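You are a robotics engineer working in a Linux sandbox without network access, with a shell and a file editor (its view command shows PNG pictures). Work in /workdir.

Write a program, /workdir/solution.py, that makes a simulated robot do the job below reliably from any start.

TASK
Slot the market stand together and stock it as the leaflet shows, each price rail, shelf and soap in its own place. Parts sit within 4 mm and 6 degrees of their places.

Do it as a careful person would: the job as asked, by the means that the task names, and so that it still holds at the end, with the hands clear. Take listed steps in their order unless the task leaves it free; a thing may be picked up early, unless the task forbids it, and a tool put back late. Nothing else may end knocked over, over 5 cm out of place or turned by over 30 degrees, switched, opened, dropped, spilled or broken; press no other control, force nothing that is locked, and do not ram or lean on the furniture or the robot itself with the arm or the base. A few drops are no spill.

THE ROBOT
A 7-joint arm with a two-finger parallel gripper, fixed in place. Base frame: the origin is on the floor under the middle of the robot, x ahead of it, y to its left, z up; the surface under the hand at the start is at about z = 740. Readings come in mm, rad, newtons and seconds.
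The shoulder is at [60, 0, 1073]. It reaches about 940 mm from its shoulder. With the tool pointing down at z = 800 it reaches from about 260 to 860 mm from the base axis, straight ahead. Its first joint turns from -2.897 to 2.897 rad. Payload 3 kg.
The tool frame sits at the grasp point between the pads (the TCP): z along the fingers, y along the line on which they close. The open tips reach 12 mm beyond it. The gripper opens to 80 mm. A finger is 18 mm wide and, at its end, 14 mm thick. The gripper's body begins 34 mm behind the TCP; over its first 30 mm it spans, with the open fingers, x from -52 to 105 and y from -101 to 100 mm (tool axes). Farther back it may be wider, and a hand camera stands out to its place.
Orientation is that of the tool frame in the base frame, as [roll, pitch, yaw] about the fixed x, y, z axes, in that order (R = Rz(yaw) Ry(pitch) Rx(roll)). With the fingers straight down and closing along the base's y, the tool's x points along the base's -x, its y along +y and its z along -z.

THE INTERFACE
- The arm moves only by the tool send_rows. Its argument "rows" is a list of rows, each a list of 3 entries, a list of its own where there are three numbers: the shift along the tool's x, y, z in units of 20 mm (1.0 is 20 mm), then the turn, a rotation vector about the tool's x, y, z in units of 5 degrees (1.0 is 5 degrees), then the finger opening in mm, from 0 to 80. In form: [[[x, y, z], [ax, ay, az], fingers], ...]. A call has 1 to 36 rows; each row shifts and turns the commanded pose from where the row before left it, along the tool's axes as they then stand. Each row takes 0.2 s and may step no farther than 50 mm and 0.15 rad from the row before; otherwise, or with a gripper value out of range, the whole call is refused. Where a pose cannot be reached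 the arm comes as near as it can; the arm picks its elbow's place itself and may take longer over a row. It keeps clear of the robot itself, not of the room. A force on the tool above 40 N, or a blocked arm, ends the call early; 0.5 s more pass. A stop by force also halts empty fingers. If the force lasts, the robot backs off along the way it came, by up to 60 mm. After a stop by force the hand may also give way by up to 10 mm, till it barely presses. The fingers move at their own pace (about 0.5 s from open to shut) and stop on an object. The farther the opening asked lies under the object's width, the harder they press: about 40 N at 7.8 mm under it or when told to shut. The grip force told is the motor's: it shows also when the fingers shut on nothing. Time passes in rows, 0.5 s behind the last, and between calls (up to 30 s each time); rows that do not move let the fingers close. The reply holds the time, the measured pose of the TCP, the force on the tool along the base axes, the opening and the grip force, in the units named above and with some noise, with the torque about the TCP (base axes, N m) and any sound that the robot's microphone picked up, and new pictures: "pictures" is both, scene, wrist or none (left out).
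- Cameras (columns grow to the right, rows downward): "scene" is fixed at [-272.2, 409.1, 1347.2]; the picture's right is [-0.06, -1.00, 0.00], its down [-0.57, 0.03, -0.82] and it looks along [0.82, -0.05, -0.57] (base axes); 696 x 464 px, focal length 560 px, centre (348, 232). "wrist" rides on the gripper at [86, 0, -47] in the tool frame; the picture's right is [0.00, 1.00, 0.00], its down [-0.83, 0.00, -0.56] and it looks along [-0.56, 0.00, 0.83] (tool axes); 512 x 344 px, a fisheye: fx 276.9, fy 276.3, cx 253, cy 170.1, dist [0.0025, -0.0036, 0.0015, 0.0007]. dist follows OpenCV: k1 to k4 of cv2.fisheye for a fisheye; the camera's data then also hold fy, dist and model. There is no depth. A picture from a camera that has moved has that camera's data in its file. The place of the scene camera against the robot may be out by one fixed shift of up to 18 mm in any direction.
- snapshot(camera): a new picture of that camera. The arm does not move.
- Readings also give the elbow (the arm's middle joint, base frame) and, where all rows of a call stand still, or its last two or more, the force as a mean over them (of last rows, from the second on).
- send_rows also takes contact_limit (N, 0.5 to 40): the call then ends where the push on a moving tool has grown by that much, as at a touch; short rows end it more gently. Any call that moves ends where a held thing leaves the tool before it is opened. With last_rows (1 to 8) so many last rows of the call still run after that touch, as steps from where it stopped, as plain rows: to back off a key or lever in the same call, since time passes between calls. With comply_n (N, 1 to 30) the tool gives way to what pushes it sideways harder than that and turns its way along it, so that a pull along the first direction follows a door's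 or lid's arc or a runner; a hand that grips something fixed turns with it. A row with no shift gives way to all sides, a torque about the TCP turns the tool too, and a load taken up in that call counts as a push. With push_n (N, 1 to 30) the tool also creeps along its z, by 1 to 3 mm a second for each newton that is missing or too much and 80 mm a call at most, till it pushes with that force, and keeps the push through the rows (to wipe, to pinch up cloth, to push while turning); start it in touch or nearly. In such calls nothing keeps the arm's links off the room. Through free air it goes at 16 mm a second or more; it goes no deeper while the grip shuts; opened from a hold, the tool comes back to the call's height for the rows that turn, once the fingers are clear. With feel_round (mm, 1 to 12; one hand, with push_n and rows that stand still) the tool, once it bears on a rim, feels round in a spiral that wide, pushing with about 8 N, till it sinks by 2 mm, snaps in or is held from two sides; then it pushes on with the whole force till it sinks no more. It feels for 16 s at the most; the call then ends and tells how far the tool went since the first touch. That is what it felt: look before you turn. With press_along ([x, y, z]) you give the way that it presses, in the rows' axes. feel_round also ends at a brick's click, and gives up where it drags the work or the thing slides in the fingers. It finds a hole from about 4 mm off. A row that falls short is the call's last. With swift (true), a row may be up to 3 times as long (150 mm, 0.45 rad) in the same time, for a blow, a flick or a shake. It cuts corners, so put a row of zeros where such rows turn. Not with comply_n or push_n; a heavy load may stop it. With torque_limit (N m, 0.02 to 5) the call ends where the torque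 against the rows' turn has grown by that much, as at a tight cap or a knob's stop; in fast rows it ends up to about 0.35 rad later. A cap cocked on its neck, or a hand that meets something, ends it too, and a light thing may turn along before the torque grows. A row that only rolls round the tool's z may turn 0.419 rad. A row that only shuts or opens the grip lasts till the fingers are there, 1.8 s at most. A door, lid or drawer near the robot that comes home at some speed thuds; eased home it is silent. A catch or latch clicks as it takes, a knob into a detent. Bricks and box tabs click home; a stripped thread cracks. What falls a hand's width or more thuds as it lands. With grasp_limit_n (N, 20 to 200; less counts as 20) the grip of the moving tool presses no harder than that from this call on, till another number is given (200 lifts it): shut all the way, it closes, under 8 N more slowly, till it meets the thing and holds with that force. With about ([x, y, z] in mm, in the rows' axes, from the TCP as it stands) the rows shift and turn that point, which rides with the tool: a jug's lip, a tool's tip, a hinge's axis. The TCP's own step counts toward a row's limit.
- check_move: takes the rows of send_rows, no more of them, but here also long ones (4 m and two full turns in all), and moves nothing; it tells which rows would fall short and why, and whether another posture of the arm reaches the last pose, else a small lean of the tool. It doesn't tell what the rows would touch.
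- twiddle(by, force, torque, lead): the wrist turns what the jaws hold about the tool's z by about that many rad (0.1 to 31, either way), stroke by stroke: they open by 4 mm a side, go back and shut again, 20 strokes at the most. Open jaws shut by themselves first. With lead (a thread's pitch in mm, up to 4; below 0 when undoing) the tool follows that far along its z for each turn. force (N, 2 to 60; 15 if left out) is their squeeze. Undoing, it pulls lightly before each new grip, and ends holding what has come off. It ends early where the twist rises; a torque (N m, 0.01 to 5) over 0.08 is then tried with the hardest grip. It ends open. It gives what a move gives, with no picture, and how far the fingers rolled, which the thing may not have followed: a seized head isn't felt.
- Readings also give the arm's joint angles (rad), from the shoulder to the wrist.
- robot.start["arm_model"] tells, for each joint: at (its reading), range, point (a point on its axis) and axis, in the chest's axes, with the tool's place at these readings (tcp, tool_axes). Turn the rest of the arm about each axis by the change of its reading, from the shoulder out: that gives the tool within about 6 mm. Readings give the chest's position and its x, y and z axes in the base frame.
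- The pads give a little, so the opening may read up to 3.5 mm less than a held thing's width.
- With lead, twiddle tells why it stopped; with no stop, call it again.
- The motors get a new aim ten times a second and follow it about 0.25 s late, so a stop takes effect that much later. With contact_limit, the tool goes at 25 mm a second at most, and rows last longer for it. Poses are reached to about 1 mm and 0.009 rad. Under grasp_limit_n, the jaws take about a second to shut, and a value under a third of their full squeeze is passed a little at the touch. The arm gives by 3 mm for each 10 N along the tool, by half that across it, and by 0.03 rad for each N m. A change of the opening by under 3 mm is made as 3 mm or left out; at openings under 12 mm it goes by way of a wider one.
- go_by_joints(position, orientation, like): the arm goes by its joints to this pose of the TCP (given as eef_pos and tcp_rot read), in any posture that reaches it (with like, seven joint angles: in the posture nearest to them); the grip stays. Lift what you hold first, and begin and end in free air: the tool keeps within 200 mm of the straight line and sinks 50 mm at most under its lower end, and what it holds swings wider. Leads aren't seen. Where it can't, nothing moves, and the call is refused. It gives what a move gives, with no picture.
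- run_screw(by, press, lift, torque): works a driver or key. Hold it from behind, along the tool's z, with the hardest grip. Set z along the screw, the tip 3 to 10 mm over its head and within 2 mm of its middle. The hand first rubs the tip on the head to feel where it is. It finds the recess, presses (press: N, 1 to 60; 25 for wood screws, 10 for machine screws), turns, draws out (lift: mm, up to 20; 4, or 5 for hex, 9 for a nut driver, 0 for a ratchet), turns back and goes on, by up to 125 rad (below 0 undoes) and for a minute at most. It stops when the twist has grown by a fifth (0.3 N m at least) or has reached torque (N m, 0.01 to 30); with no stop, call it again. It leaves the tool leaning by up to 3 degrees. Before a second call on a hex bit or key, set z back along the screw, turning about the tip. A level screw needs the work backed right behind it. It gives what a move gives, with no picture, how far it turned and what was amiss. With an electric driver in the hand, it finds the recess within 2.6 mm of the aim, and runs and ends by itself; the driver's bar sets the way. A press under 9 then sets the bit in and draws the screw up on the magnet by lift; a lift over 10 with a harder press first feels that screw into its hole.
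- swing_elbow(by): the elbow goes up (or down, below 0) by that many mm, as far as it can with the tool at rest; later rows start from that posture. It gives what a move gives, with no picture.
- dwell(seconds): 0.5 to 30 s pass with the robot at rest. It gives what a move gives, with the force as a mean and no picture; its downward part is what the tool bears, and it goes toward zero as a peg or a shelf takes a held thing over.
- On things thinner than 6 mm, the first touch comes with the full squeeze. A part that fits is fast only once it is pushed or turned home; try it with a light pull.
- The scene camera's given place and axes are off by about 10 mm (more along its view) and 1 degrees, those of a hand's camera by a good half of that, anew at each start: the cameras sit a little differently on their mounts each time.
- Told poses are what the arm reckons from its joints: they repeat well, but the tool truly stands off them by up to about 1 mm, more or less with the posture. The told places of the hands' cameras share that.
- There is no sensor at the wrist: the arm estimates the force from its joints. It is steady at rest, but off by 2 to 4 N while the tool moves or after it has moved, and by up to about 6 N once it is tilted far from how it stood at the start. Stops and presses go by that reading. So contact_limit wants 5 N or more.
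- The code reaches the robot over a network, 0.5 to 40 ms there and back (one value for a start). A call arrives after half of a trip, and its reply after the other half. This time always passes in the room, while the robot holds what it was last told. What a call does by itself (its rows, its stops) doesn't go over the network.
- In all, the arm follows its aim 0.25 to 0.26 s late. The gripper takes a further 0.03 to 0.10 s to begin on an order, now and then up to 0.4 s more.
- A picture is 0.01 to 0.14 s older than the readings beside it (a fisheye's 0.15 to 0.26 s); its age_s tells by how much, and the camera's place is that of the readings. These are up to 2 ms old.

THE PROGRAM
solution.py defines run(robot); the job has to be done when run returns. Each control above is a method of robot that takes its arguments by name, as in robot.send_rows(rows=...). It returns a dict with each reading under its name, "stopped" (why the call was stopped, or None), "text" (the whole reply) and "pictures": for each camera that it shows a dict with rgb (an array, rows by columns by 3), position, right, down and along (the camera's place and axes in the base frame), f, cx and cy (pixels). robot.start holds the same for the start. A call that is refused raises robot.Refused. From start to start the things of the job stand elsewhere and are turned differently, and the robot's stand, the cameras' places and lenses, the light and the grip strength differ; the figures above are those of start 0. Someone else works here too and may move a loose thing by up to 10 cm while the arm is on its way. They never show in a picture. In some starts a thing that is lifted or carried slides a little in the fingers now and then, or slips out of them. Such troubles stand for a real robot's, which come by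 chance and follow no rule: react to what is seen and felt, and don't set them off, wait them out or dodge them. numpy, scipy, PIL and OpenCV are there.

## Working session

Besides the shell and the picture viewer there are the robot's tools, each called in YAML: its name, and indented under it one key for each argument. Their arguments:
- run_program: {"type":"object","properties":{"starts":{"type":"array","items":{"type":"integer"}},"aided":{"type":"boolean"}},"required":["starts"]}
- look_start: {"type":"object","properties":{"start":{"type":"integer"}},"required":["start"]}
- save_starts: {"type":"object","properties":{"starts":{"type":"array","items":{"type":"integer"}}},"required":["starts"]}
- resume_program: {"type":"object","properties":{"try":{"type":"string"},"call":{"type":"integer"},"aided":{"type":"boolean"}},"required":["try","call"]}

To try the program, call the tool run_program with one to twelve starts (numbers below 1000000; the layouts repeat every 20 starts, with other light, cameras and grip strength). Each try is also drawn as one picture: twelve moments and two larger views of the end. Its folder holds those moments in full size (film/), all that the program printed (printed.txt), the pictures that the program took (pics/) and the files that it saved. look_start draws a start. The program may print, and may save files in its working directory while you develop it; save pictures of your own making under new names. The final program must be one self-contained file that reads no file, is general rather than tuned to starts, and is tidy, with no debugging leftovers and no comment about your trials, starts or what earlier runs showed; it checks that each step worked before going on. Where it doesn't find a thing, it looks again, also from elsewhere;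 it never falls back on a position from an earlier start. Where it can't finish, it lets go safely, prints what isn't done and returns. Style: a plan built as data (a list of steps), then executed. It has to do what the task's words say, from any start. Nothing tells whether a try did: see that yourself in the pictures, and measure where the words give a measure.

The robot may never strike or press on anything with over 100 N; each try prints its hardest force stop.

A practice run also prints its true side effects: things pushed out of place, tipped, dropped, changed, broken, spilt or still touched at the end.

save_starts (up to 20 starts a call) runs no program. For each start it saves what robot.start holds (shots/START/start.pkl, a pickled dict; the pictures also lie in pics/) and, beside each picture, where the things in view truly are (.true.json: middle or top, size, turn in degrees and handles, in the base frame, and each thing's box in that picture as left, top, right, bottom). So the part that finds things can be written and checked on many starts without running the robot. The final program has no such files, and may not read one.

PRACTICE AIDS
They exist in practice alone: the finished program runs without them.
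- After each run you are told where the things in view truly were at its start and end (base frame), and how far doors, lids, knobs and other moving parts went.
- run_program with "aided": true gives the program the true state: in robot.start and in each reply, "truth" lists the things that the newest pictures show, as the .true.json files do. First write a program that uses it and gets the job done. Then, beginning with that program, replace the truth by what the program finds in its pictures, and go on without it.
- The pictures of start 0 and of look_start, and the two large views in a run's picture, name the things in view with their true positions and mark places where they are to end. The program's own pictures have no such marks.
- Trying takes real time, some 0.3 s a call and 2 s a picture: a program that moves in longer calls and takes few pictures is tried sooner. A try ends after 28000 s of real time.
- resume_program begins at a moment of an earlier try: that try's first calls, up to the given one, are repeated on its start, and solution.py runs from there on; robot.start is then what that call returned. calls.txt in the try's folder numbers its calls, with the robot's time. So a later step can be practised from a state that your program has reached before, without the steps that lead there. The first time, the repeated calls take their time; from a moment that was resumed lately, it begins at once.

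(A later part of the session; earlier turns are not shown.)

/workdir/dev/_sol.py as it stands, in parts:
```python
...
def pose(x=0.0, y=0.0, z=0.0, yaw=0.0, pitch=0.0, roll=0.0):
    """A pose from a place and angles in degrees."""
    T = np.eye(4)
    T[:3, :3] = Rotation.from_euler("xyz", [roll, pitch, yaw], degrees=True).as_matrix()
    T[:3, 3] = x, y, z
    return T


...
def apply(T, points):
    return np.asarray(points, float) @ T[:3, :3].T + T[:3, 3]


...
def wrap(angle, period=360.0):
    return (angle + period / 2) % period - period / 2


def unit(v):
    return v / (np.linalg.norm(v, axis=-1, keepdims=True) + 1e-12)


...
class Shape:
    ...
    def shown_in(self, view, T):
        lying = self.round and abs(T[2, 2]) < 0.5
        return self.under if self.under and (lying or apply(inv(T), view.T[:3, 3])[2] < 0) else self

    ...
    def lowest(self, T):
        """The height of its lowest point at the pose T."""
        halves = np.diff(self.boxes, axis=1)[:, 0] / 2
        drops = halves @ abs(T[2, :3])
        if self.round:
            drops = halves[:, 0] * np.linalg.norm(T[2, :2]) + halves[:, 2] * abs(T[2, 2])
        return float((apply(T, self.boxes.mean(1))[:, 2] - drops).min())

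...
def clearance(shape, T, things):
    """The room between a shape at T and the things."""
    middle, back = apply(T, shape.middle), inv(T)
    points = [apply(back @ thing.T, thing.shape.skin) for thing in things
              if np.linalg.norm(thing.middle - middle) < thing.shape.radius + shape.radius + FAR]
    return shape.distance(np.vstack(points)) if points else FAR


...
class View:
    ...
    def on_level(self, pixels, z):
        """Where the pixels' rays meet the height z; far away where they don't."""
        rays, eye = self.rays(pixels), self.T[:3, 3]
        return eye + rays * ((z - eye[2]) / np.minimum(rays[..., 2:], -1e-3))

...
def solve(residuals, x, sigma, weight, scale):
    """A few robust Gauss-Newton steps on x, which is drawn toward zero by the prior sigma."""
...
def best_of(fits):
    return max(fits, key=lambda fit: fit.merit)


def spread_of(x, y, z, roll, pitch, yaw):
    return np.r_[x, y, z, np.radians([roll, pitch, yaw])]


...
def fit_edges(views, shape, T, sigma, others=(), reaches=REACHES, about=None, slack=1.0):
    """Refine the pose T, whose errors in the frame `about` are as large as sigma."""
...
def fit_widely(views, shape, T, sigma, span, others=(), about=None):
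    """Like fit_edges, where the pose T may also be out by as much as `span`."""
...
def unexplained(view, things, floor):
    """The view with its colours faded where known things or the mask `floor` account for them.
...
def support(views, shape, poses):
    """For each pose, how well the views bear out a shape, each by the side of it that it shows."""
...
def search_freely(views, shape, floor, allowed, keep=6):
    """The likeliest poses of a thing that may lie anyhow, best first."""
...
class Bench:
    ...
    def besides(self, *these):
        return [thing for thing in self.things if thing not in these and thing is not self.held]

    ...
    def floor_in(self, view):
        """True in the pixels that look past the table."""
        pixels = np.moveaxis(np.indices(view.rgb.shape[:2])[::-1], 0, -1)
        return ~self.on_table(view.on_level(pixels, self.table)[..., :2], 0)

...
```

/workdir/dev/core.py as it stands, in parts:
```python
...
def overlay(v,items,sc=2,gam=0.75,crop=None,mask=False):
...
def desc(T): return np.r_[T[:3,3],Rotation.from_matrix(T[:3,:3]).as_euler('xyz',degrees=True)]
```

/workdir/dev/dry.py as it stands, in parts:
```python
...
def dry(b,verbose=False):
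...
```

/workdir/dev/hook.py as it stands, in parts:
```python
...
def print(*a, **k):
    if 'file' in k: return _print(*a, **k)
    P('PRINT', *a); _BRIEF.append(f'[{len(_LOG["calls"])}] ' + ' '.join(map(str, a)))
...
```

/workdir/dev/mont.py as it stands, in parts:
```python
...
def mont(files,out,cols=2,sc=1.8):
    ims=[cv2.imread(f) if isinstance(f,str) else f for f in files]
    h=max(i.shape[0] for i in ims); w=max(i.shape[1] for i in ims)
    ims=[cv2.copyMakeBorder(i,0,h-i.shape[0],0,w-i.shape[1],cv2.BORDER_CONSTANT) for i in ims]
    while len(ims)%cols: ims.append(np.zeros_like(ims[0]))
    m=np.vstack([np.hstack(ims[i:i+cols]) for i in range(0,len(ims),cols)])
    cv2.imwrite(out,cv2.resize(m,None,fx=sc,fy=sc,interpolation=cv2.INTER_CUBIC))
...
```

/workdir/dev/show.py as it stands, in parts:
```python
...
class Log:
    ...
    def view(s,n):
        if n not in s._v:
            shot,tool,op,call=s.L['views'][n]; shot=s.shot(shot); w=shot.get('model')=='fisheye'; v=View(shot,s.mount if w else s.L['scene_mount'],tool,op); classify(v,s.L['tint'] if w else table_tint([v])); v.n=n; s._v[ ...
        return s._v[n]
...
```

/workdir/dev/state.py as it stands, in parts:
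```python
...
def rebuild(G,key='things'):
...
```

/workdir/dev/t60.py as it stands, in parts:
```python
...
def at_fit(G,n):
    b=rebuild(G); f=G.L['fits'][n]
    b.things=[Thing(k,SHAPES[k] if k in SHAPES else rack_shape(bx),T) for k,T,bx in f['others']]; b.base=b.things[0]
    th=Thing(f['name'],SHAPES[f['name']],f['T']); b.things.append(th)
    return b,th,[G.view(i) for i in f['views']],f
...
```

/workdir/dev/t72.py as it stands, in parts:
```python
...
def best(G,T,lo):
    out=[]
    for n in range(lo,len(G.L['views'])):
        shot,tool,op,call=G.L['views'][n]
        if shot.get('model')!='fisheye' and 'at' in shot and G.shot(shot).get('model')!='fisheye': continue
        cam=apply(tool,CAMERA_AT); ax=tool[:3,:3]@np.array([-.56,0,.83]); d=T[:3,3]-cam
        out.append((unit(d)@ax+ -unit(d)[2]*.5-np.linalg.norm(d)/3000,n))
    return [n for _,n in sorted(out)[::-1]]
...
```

View /workdir/v/show.png

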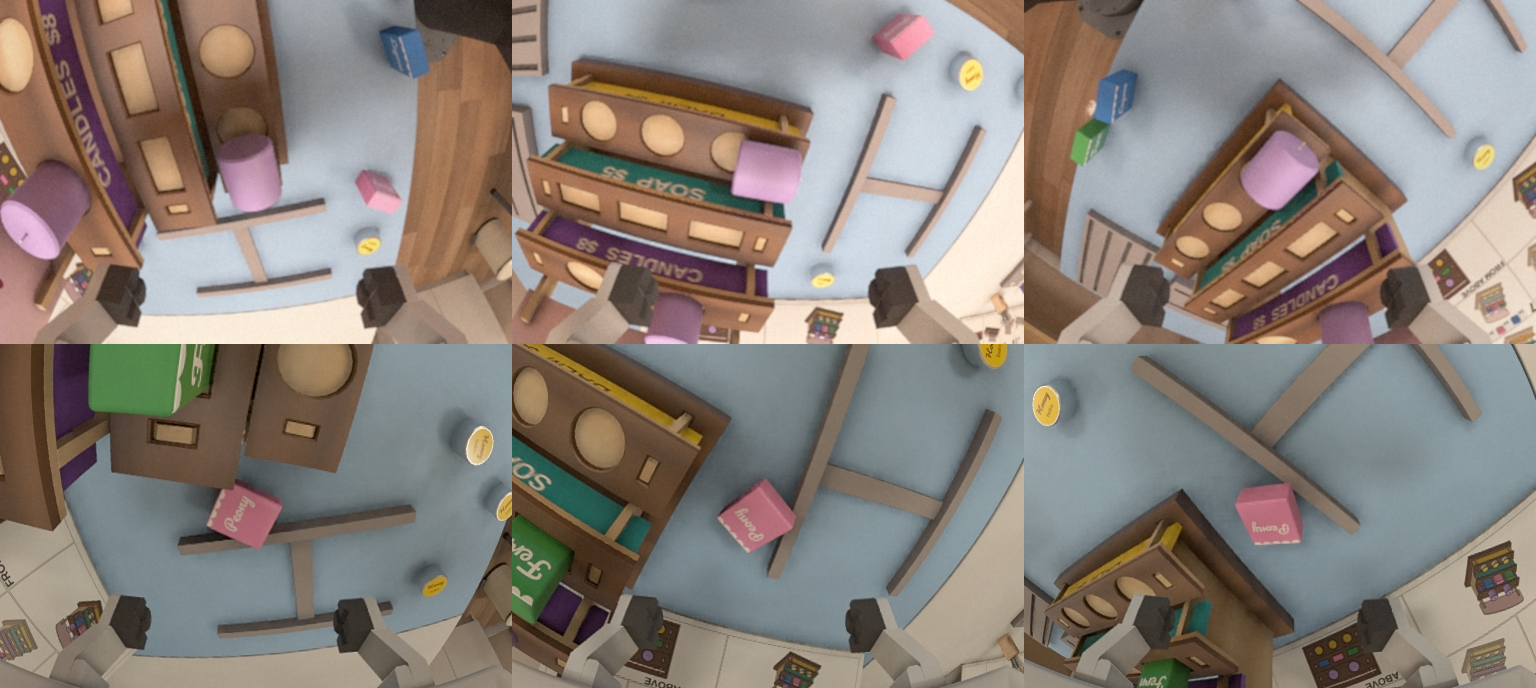

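```bash
cd /workdir/dev; python - <<'E'
from t60 import *
C=Log('026_start111'); D=Log('026_start114')
n=[i for i,v in enumerate(C.L['views']) if 380<=v[3]<=427]; print(n)
ims=[overlay(C.view(i),[],sc=1) for i in n[:3]]+[overlay(D.view(n),[],sc=1) for n in (59,60,61)]
for k in (56,59,62):
    f,shape,views,others=D.fit(k); print(desc(f['T']).round()); ims.append(overlay(views[1],[(shape,f['T'],others)],sc=1))
mont(ims,'/workdir/v/show.png',3,1)
E
sed -n 1,127p ../src/d_search.py; sed -n 152,260p ../src/d_search.py
```

```text
[66, 67, 68, 69, 70, 71, 72, 73, 74, 75, 76, 77, 78, 79, 80]
[358. 534. 783.  -5. -12. -30.]
[258. 592. 757.  -6. -17. -32.]
[307. 562. 775.   5.  16. 148.]
# ---------------------------------------------------------------- finding things by their colours

# Log of red / green, log of blue / green and log brightness, each against the table's; their spreads.
COLOURS = {
    "table": ((0.00, 0.00, -0.15), (0.05, 0.04, 0.35)),
    "walnut": ((0.50, -0.40, -0.60), (0.05, 0.06, 0.22)),
    "dark": ((0.55, -0.50, -1.60), (0.20, 0.20, 0.30)),
    "birch": ((0.40, -0.46, -0.20), (0.04, 0.05, 0.27)),
    "grey": ((0.25, -0.18, -0.60), (0.05, 0.05, 0.30)),
    "paper": ((0.22, -0.21, 0.30), (0.05, 0.05, 0.25)),
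    "yellow": ((0.38, -1.20, -0.08), (0.07, 0.25, 0.30)),
    "teal": ((-0.50, -0.15, -0.45), (0.13, 0.05, 0.30)),
    "purple": ((0.52, 0.41, -0.35), (0.07, 0.06, 0.25)),
    "rose": ((0.40, -0.15, 0.00), (0.05, 0.04, 0.28)),
    "lilac": ((0.41, 0.16, 0.05), (0.05, 0.05, 0.30)),
    "green": ((-0.30, -0.58, -0.55), (0.14, 0.14, 0.35)),
    "pink": ((0.65, 0.07, -0.05), (0.08, 0.05, 0.30)),
    "blue": ((-0.32, 0.27, -0.40), (0.10, 0.05, 0.35)),
}
WOODS = ("walnut", "dark", "birch")


def tints(rgb):
    logs = np.log(rgb + 6.0)
    return np.stack([logs[..., 0] - logs[..., 1], logs[..., 2] - logs[..., 1], logs.mean(-1)], -1)


def bluish(rgb):
    tint = tints(rgb)
    return (tint[..., 1] - tint[..., 0] > 0.09) & (tint[..., 0] < -0.03)


def table_tint(views):
    pixels = np.vstack([view.smooth.reshape(-1, 3) for view in views])
    return np.median(tints(pixels[bluish(pixels)]), 0) if bluish(pixels).any() else np.zeros(3)


def classify(view, table):
    """Give the view, for each colour, a picture of how surely each pixel has it, from 0 to 255."""
    tint = (tints(view.smooth) - table).astype(np.float32)
    like = {name: np.exp(-0.5 * (((tint - np.float32(mean)) / np.float32(spread)) ** 2).sum(-1))
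            for name, (mean, spread) in COLOURS.items()}
    total = sum(like.values()) + 0.004
    classes = {name: value / total for name, value in like.items()}
    glare = (view.smooth[..., 0] > 235) & (view.smooth[..., 1] > 205)
    classes["label"] = np.maximum(classes["yellow"], 0.7 * glare)
    classes["paper"] = np.maximum(classes["paper"], glare)
    classes["ink"] = classes["walnut"] + classes["dark"]
    classes["ware"] = sum(classes[name] for name in ("yellow", "lilac", *SOAPS))
    view.classes = {name: (255 * np.minimum(value, 1) + 0.5).astype(np.uint8) for name, value in classes.items()}
    view.free = ~view.hand_mask(2.0)


def sample(view, colour, points):
    """How surely the points have the colour in a view, and which of them it shows."""
    pixels = view.project(points)
    shown = view.inside(pixels, 0)
    column, row = np.moveaxis(np.round(pixels * shown[..., None]).astype(int), -1, 0)
    shown &= view.free[row, column]
    return view.classes[colour][row, column] * shown / 255, shown


def likeness(views, paint, poses):
    """For each pose, how well the views bear out a shape's paint; about 1 at best."""
    score = np.zeros(len(poses))
    for colour, points, weight in paint:
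        points = points[::1 + len(points) // 90]
        world = apply_each(poses, points)
        hits, shown = np.sum([np.sum(sample(view, colour, world), -1) for view in views], 0)
        score += weight * hits / (shown + 0.15 * len(points))
    return score


def turned_to(rest, spots):
    """Poses for rows of x, y and yaw, of a thing whose height and tilt are those of `rest`."""
    poses = np.tile(np.eye(4), (len(spots), 1, 1))
    poses[:, :3, :3] = Rotation.from_euler("z", spots[:, 2:], degrees=True).as_matrix()
    poses[:, :2, 3] = spots[:, :2]
    return poses @ rest


def score_map(views, shape, rest, low, high, cell=4.0):
    """The best rough score of a thing at rest at each spot of a box, and the x, y and yaw that give it."""
    pad = int(max(np.linalg.norm(points, axis=1).max() for _, points, _ in shape.paint) / cell) + 2
    xs, ys = (np.arange(a - pad * cell, b + (pad + 1) * cell, cell) for a, b in zip(low, high))
    grid = np.stack(np.meshgrid(xs, ys, indexing="ij"), -1)
    width, depth = len(xs) - 2 * pad, len(ys) - 2 * pad
    layers, probes = {}, []
    for colour, points, weight in shape.paint:
        points = apply(rest, points[::1 + len(points) // 70])
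        for x, y, z in points:
            key = colour, round(z / 5) * 5
            if key not in layers:
                flat = level(grid.reshape(-1, 2), z)
                hits, shown = np.sum([sample(view, colour, flat) for view in views], 0)
                layers[key] = (hits / (shown + 0.15)).astype(np.float32).reshape(grid.shape[:2])
            probes.append((layers[key], np.float32(weight / len(points)), complex(x, y) / cell))
    best, best_yaw = np.full((width, depth), -9.0), np.zeros((width, depth))
    for yaw in [0.0] if shape.round else np.arange(-180, 180, 450 / min(shape.radius, 120)):
        total, turn = np.zeros((width, depth), np.float32), np.exp(1j * np.radians(yaw))
        for layer, weight, point in probes:
            i, j = pad + round((turn * point).real), pad + round((turn * point).imag)
            total += weight * layer[i:i + width, j:j + depth]
        best_yaw[total > best] = yaw
        best = np.maximum(best, total)
    spots = np.dstack([grid[pad:-pad, pad:-pad], best_yaw])
    return best.ravel(), spots.reshape(-1, 3)


def search(views, shape, rest, low, high, allowed, keep=6):
    """The likeliest poses of a thing at rest, best first; `allowed` picks among rows of x, y."""
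    scores, spots = score_map(views, shape, rest, low, high)
    chosen = allowed(spots[:, :2]) & (scores > 0.1)
    spots, found = spots[chosen][np.argsort(-scores[chosen])], []
    random = np.random.default_rng(0)
    while len(spots) and len(found) < keep:
        best = spots[0]
        spots = spots[np.linalg.norm((spots - best)[:, :2], axis=1) > 25]
        for spread in (4, 3, 2, 1):
            steps = random.normal(size=(60, 3)) * [spread, spread, spread * 50 / shape.radius * (not shape.round)]
            near = best + np.vstack([np.zeros(3), steps * random.integers(0, 2, steps.shape)])
            scores = likeness(views, shape.paint, turned_to(rest, near))
            best = near[scores.argmax()]
        found.append((float(scores.max()), turned_to(rest, best[None])[0]))
    return sorted(found, key=lambda entry: -entry[0])




def support(views, shape, poses):
    """For each pose, how well the views bear out a shape, each by the side of it that it shows."""
    if not (shape.under and shape.under.paint):
        outline = [(shape.colour, shape.edges[:, 0] - 1.2 * shape.edges[:, 2:4].sum(1), 1.0)]
        return likeness(views, outline if shape.colour in COLOURS else shape.paint, poses)
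    scores, weights = np.zeros((2, len(poses)))
    for view in views:
        slant = (unit(view.T[:3, 3] - poses[:, :3, 3]) * poses[:, :3, 2]).sum(1)
        weight = abs(slant) * sample(view, "table", apply_each(poses, shape.edges[::40, 0]))[1].mean(-1)
        for side, facing in ((shape, slant > 0), (shape.under, slant < 0)):
            scores[facing] += weight[facing] * likeness([view], side.paint, poses[facing])
        weights += weight
    return scores / (weights + 0.15)


def colour_cloud(views, colours, floor, random):
    """Points above the floor that have one of the colours in every view that shows them."""
    clouds, scores = [], []
    for view, colour in itertools.product(views, colours):
        pixels = np.argwhere(view.classes[colour] * view.free > 127)[:, ::-1]
        pixels = random.permutation(np.repeat(pixels, 8, 0))[:6000]
        clouds.append(view.on_level(pixels, floor + random.exponential(45, (len(pixels), 1))))
        hits, shown = np.sum([sample(other, colour, clouds[-1]) for other in views], 0)
        scores.append(hits / (shown + 0.5))
    return np.vstack(clouds)[np.concatenate(scores) > 0.42]


def spanning(starts, ends, rolls):
    """Frames in the middle of pairs of points, with x along the line between them."""
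    x, y, z = (ends - starts).T
    frames = twist(np.c_[(starts + ends) / 2, np.zeros_like(starts)])
    angles = np.c_[rolls, -np.arctan2(z, np.hypot(x, y)), np.arctan2(y, x)]
    frames[:, :3, :3] = Rotation.from_euler("xyz", angles).as_matrix()
    return frames


def search_freely(views, shape, floor, allowed, keep=6):
    """The likeliest poses of a thing that may lie anyhow, best first."""
    random, centre = np.random.default_rng(0), pose(*shape.middle)
    cloud = colour_cloud(views, [colour for colour, _, weight in shape.paint if weight > 0], floor, random)
    cloud = cloud[allowed(cloud[:, :2])]
    if not len(cloud):
        return []
    corners = lattice(shape.low, shape.high, 999)

    def score(frames):
        sunk = floor - apply_each(frames @ inv(centre), corners)[..., 2].min(1)
        return support(views, shape, frames @ inv(centre)) - 0.02 * (sunk - 3).clip(min=0)

    frames = twist(np.c_[random.choice(cloud, 6000), np.zeros((6000, 2)), random.uniform(-np.pi, np.pi, 6000)])
    frames = frames @ random.choice(QUARTER_TURNS, 6000)
    if shape.high[0] > 100:
        frames[::2] = spanning(*random.choice(cloud, (2, 3000)), random.uniform(-np.pi, np.pi, 3000))
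    scores = score(frames)
    for count, spread in ((400, 14), (200, 10), (120, 7), (80, 5), (60, 3), (60, 2)):
        frames, scores = (each[np.argsort(-scores)[:count]] for each in (frames, scores))
        for _ in range(20):
            steps = random.normal(size=(count, 6)) * (random.random((count, 6)) < 0.5) * spread
            tried = frames @ twist(steps / np.r_[1, 1, 1, np.linalg.norm(shape.high - shape.low) / 2 * np.ones(3)])
            new = score(tried)
            frames[new > scores], scores = tried[new > scores], np.maximum(new, scores)
    found = []
    for frame in frames[np.argsort(-scores)]:
        if all(gap(frame, other) > 15 or abs(frame[:3, :3].T @ other[:3, :3]).max(1).min() < 0.97 for other in found):
            found.append(frame)
    return [frame @ inv(centre) for frame in found[:keep]]


def flips(shape, T):
    """The pose T, and the other ways round in which the shape fills about the same room."""
    size, found = shape.high - shape.low, {}
    for turn in QUARTER_TURNS:
        if abs(abs(turn[:3, :3] @ size) - size).max() < 8:
            key = (*turn[:3, 2], *abs(turn[:3, 0]) * (not shape.round), *turn[:3, 1] * (size[0] < 10))
            found.setdefault(key, T @ turned_about(shape.middle, turn))
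    return list(found.values())


def right_end_up(views, shape, T):
    """The pose T or its turn end for end, whichever has the shape's marks where the views show some."""
    def marked(view, T):
        points = apply(T, shape.marks)
        if shape.colour == "label":
            signs = sample(view, "yellow", points[:, 0])[0] + (sample(view, "label", points[:, 0])[0] - 0.7) / 2
        else:
            colours = view.colours(view.project(points))
            signs = np.linalg.norm(colours[:, 0] - np.median(colours[:, 1:], 1), axis=-1)
        return signs[~view.hidden(points[:, 0], shape, T, -0.5)].sum()

    if shape.marks is None:
        return T
    return max((T, T @ turned_about(shape.middle, pose(roll=180))), key=lambda T: sum(marked(v, T) for v in views))


def squared(shape, T, z):
    """The pose near T in which the shape rests squarely at the height z."""
    middle = apply(T, shape.middle)
    if shape.round:
        T = T @ pose(yaw=np.degrees(np.arctan2(T[2, 1], T[2, 0])))
    turn = max(QUARTER_TURNS, key=lambda turn: (T @ turn)[2, 2])
    return pose(*middle[:2]) @ shape.laid(upright(T @ turn, 0) @ inv(turn), z)
```

View /workdir/v/show.png

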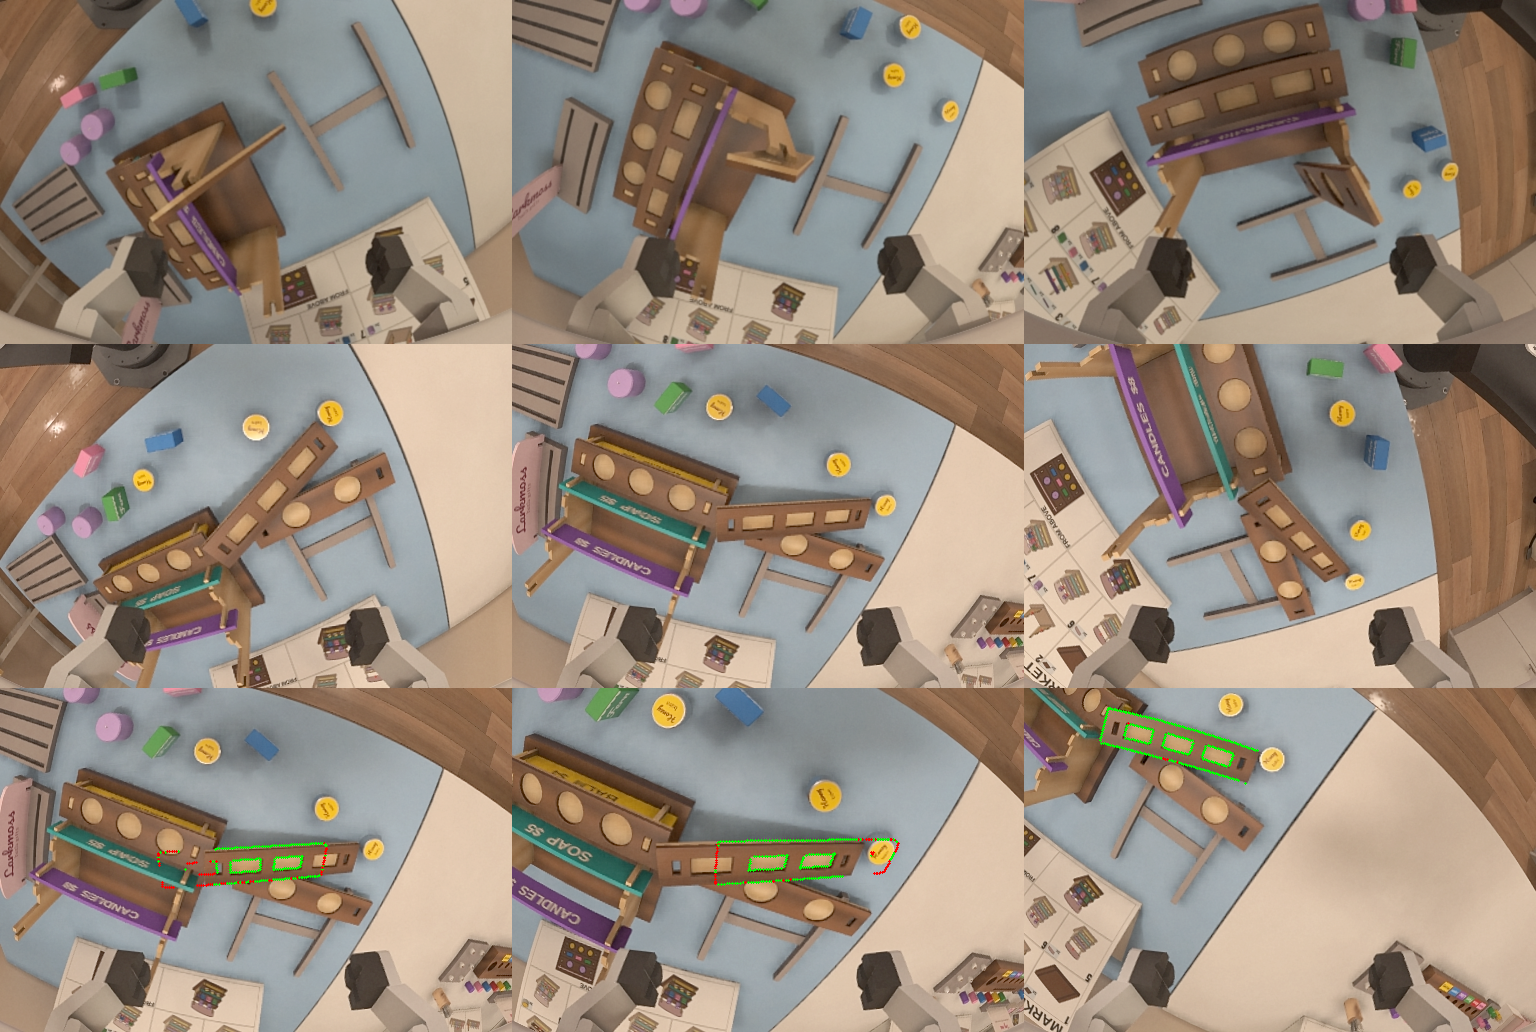

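```bash
cd /workdir/dev; grep -n "sign" ../runs/026_start111/trace.txt | cut -c1-170 | head -20; python - <<'E'
from t60 import *
G=Log('026_start114'); b,th,views,f=at_fit(G,65); T=G.L['fits'][62]['T']
fit=fit_edges(views,th.shape,T,spread_of(5,5,5,2.5,2.5,2.5),b.besides(th)); print(desc(fit.T).round(1),fit.share,fit.count)
for t in b.besides(th):
    c=clearance(th.shape,fit.T,[t])
    if c<10: print(t.kind,round(c,1))
E
```

```text
55:[107 184s]   set_aside sign [hand,hand,hand,hand,arm,arm,arm,arm]
56:[107 184s]    shift sign 10 grips [hand,hand,hand,hand,arm,arm,arm,arm]
57:[107 184s]     take sign 17.6 grip[ 50.   0.  72.   0. -35. 180.] [630.5 234.1 744.6  -0.    0.  -55.5]->[797.3 443.9 856.2  28.4 -90.    0. ]
59:[112 195s]      fit#17 sign  [v22] share 0.89 n 116 moved [ 0.7 -0.6  0.2 -0.   0.  -0.2]
60:[115 198s]      fit#18 sign  [v22,v23] share 0.89 n 215 moved [ 0.2  0.3 -0.1  0.2 -0.1 -0.1]
64:[128 216s]      fit#19 sign HELD [v24,v25] share 0.92 n 263 moved [-0.2  1.2 -1.   0.2  0.4  0.2]
66:[132 220s]      fit#20 sign HELD [v26,v27] share 0.88 n 263 moved [ 0.5  0.2 -0.3  0.1 -0.6 -0. ]
314:[843 1749s] PRINT Not done: candle shelf (top tabs), sign (posts), candle (pocket 1 of the top shelf), candle (pocket 2 of the top shelf), green soap (pocket 1 of the
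[306.8 561.6 774.7   5.8  16.2 148. ] 0.8852272727272728 779
panel 8.7
soap rail 7.8
candle shelf 8.0
tin shelf 1.7
tin -3.8
```

View /workdir/runs/026_start111/film.png

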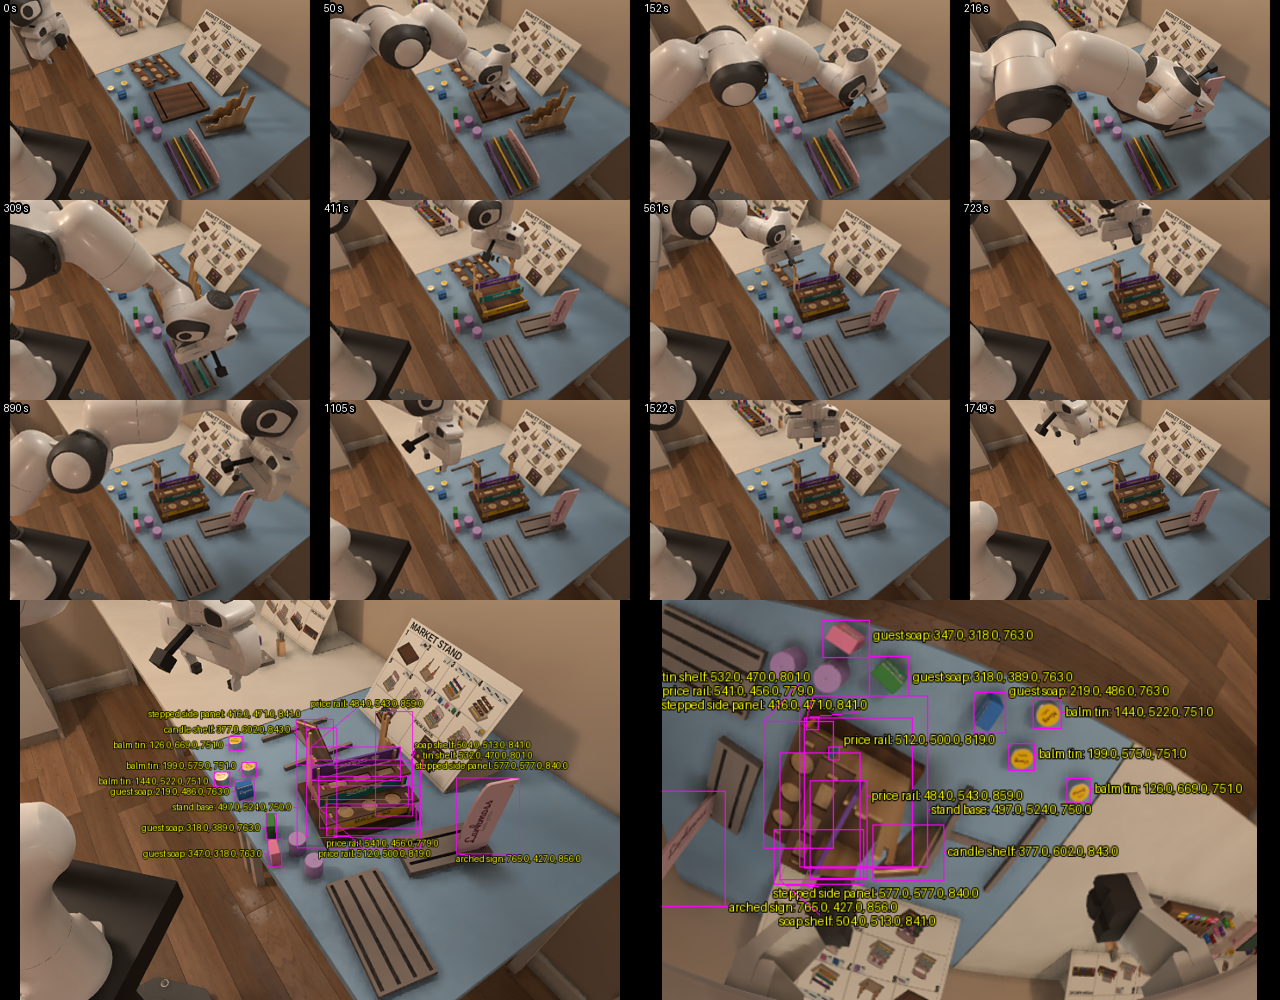

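```bash
cd /workdir/dev && cat > t75.py <<'E'
from t60 import *
G=Log('026_start111'); b=rebuild(G); th=next(t for t in b.things if t.kind=='candle shelf'); shape=th.shape; others=b.besides(th)
print([ (i,G.L['views'][i][3]) for i in range(66,81)])
views=[G.view(i) for i in (66,67,68)]
faded=[unexplained(v,others,b.floor_in(v)) for v in views]
sigma=spread_of(5,5,5,2.5,2.5,2.5); best=[]
for yaw in (-115,-105,-95,75,85,65):
  for pitch in (-70,-60,-50,50,60,70):
    for roll in (-20,0,20):
        T=pose(377,602,843,yaw,pitch,roll)@pose(z=-4.5); best.append((support(faded,shape,T[None])[0],T))
best.sort(key=lambda x:-x[0])
fits=[fit_widely(views,shape,T,sigma,2*sigma,others) for s,T in best[:5]]; f=best_of(fits); T=f.T
print('true',desc(T).round(1),f.share,f.count,'sup',support(faded,shape,T[None]),support(views,shape,T[None]),[support([v],shape,T[None]).round(2) for v in faded])
pickle.dump(T,open('/tmp/T111.pkl','wb'))
for T2 in search_freely(faded,shape,b.table,b.on_table): print(desc(T2).round(),support(faded,shape,T2[None]).round(2))
print([(c,len(p),w) for c,p,w in shape.paint],[(c,len(p),w) for c,p,w in shape.under.paint])
ims=[overlay(v,[(shape.shown_in(v,T),T,others)],sc=1) for v in views]
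ims+=[np.dstack([v.classes['birch'],v.classes['birch'],v.classes['walnut']]) for v in faded]
ims+=[overlay(G.view(i),[],sc=1) for i in (69,70,71)]
mont(ims,'/workdir/v/show.png',3,1)
E
python t75.py
```

```text
[(66, 385), (67, 388), (68, 391), (69, 394), (70, 397), (71, 400), (72, 403), (73, 406), (74, 409), (75, 412), (76, 415), (77, 418), (78, 421), (79, 424), (80, 427)]
true [394.6 583.1 840.3 -12.4  69.5  84.2] 0.41964285714285715 188 sup [0.06] [0.14] [array([0.07]), array([0.02]), array([-0.])]
[389. 562. 875. -91.  39. 126.] [0.24]
[ 407.  588.  797. -100.   10.  145.] [0.23]
[371. 542. 914. -37. -65. -92.] [0.23]
[ 402.  587.  810. -102.  -12.  150.] [0.23]
[388. 555. 890. -90.  50. 121.] [0.22]
[369. 545. 896. -46. -60. -84.] [0.21]
[('walnut', 161, 0.6), ('birch', 34, 0.6), ('birch', 161, -0.6)] [('birch', 217, 1.0), ('birch', 404, -0.5)]
```

View /workdir/v/show.png

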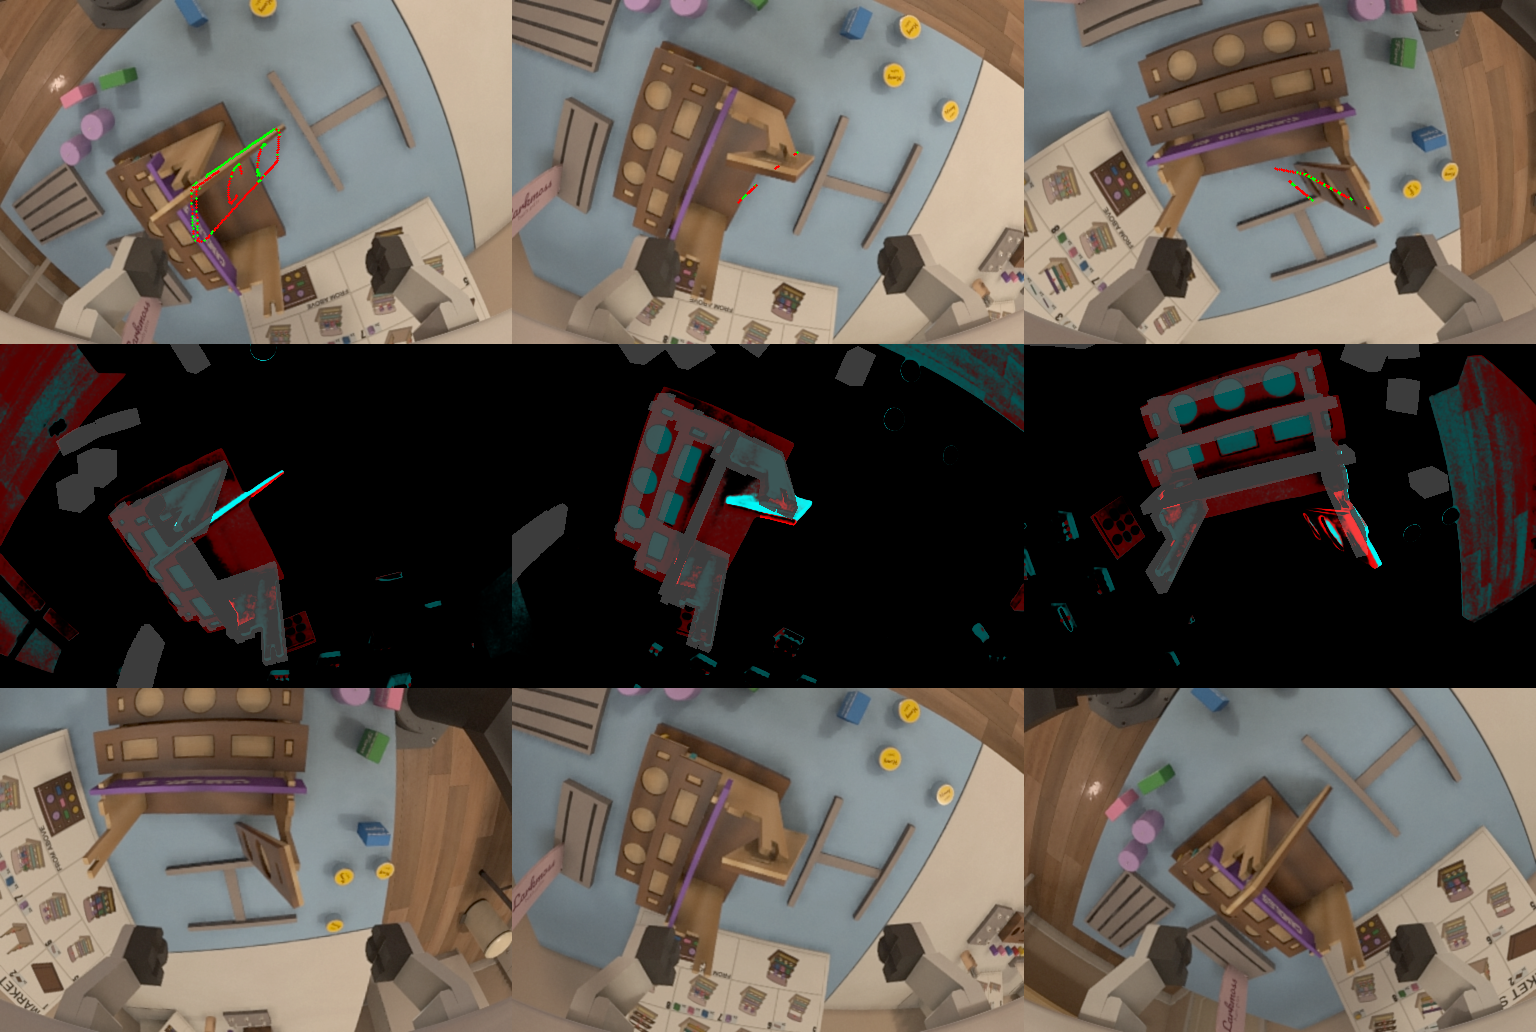

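```bash
cd /workdir/dev && cat > t75.py <<'E'
from t60 import *
G=Log('026_start111'); b=rebuild(G); th=next(t for t in b.things if t.kind=='candle shelf'); shape=th.shape; others=b.besides(th)
views=[G.view(i) for i in range(66,72)]
faded=[unexplained(v,others,b.floor_in(v)) for v in views]
sigma=spread_of(5,5,5,2.5,2.5,2.5)
R=Rotation.random(30000,random_state=1).as_matrix(); P=np.tile(np.eye(4),(len(R),1,1)); P[:,:3,:3]=R; P[:,:3,3]=(377,602,843); P=P@pose(z=-4.5)
P=P[abs(np.array([shape.lowest(T) for T in P])-b.table)<12]
s=support(faded,shape,P); o=np.argsort(-s)[:12]
fits=[fit_edges(views,shape,T,sigma,others) for T in P[o]]; f=best_of(fits); f=fit_widely(views,shape,f.T,sigma,sigma,others); T=f.T
print('true',desc(T).round(1),apply(T,shape.middle).round(),f.share,f.count,'sup',support(faded[:3],shape,T[None]),support(faded[3:],shape,T[None]),[support([v],shape,T[None]).round(2) for v in faded])
print('clear',[(t.kind,round(clearance(shape,T,[t]),1)) for t in others if clearance(shape,T,[t])<10])
pickle.dump(T,open('/tmp/T111.pkl','wb'))
ims=[overlay(v,[(shape.shown_in(v,T),T,others)],sc=1) for v in views]
mont(ims,'/workdir/v/show.png',3,1)
from dry import dry
b.missing=[]; b.slots=[]; th.T=T; th.level=False; b.plan=b.plan[:8]; t0=time.time(); print(dry(b),time.time()-t0)
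E
python t75.py
```

```text
true [ 372.1  589.4  852.3  -22.3  -77.9 -109.1] [375. 592. 853.] 0.3186915887850467 341 sup [0.09] [0.14] [array([0.04]), array([0.11]), array([0.]), array([0.]), array([0.14]), array([0.08])]
clear []Traceback (most recent call last):
  File "/workdir/dev/t75.py", line 16, in <module>
    b.missing=[]; b.slots=[]; th.T=T; th.level=False; b.plan=b.plan[:8]; t0=time.time(); print(dry(b),time.time()-t0)
                                                                                               ~~~^^^
  File "/workdir/dev/dry.py", line 22, in dry
    try: b.attempt(b.to_do()[0])
         ~~~~~~~~~^^^^^^^^^^^^^^
  File "/workdir/dev/_sol.py", line 2161, in attempt
    if step.kind.split()[-1] not in GOODS and self.fetch_stranded():
                                              ~~~~~~~~~~~~~~~~~~~^^
  File "/workdir/dev/_sol.py", line 2086, in fetch_stranded
    later = self.in_its_turn(thing)[0]
            ~~~~~~~~~~~~~~~~^^^^^^^
  File "/workdir/dev/_sol.py", line 2001, in in_its_turn
    seat = self.base.T @ self.to_do()[len(earlier)].seat
                         ~~~~~~~~~~~~^^^^^^^^^^^^^^
IndexError: list index out of range
```

View /workdir/v/show.png

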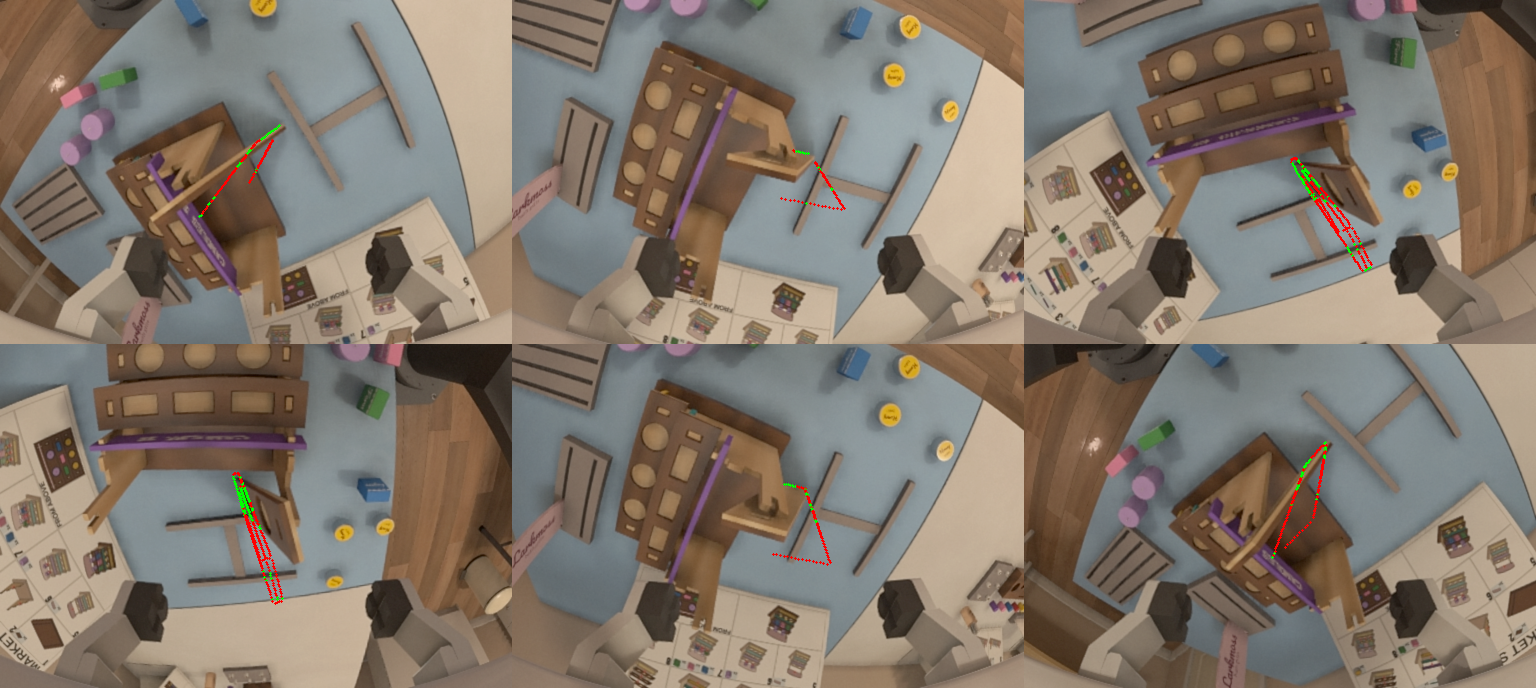

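```bash
cd /workdir/dev && python - <<'E'
import re
s=open('t75.py').read()
s=s.replace("s=support(faded,shape,P); o=np.argsort(-s)[:12]","P=P[(P[:,2,0]>0)&(abs(wrap(np.degrees(np.arctan2(P[:,1,0],P[:,0,0]))+105))<25)&(P[:,2,0]<.92)]; print(len(P)); o=np.arange(len(P))[:150]")
s=s.replace("b.plan=b.plan[:8]; ","")
s=s.replace("from dry import dry","import sys; sys.exit()\nfrom dry import dry")
open('t75.py','w').write(s)
E
python t75.py
```

```text
507
true [ 381.1  602.   840.4 -153.1  -49.2 -101.1] [382. 599. 838.] 0.25311203319502074 122 sup [0.06] [0.06] [array([0.04]), array([0.08]), array([0.01]), array([0.01]), array([0.06]), array([0.05])]
clear [('panel', -4.0), ('rack', -1.6)]
```

View /workdir/v/show.png

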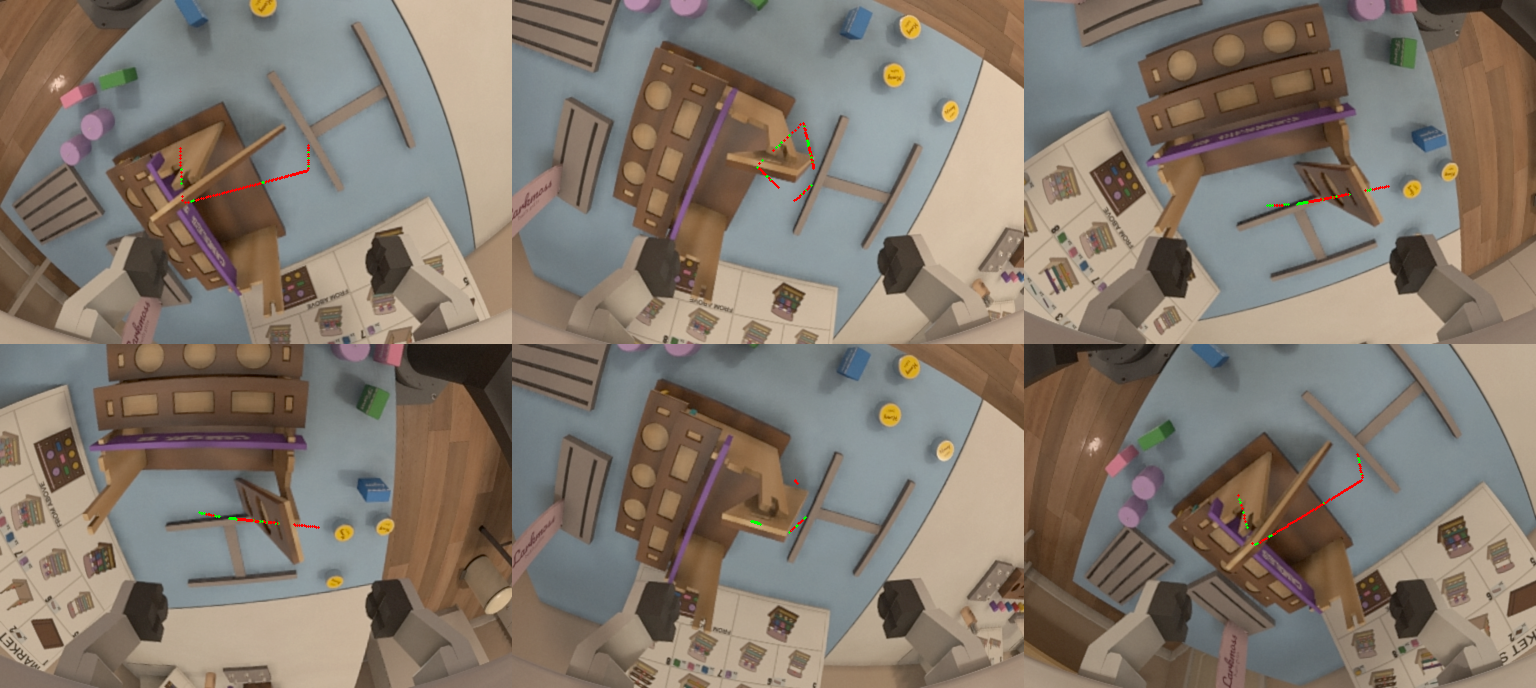

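```bash
cd /workdir/dev && cat > t76.py <<'E'
from t60 import *
G=Log('026_start111'); b=rebuild(G); th=next(t for t in b.things if t.kind=='candle shelf'); shape=th.shape; others=b.besides(th)
def tri(obs):
    A=np.zeros((3,3)); r=np.zeros(3)
    for n,p in obs:
        v=G.view(n); o=v.T[:3,3]; d=unit(v.on_level(np.array(p,float),700)-o); M=np.eye(3)-np.outer(d,d); A+=M; r+=M@o
    return np.linalg.solve(A,r)
p1=tri([(67,(216,157)),(70,(213,174)),(68,(356,222)),(69,(298,215))]); p2=tri([(67,(290,177)),(70,(273,190)),(66,(153,217))]); p3=tri([(66,(283,128)),(71,(306,100)),(67,(299,157))]); print(p1.round(),p2.round(),p3.round())
for o in ([(66,(153,217)),(71,(200,223))],[(68,(356,222)),(69,(298,215))],[(67,(216,157)),(70,(213,174))],[(67,(290,177)),(70,(273,190))],[(66,(283,128)),(71,(306,100))],[(68,(272,165)),(69,(237,138))],[(68,(332,172)),(69,(279,160))]): print(tri(o).round())
ims=[overlay(G.view(n),[],sc=3,crop=c) for n,c in ((67,(180,90,350,220)),(68,(240,120,410,250)),(70,(180,90,350,220)),(69,(190,110,360,240)))]
mont(ims,'/workdir/v/show.png',4,1)
E
python t76.py
```

```text
[386. 508. 994.] [358. 525. 995.] [363. 631. 754.]
[397. 509. 953.]
[367. 537. 969.]
[397. 509. 956.]
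[363. 544. 960.]
[362. 631. 758.]
[406. 580. 806.]
[ 428.  486. 1018.]
```

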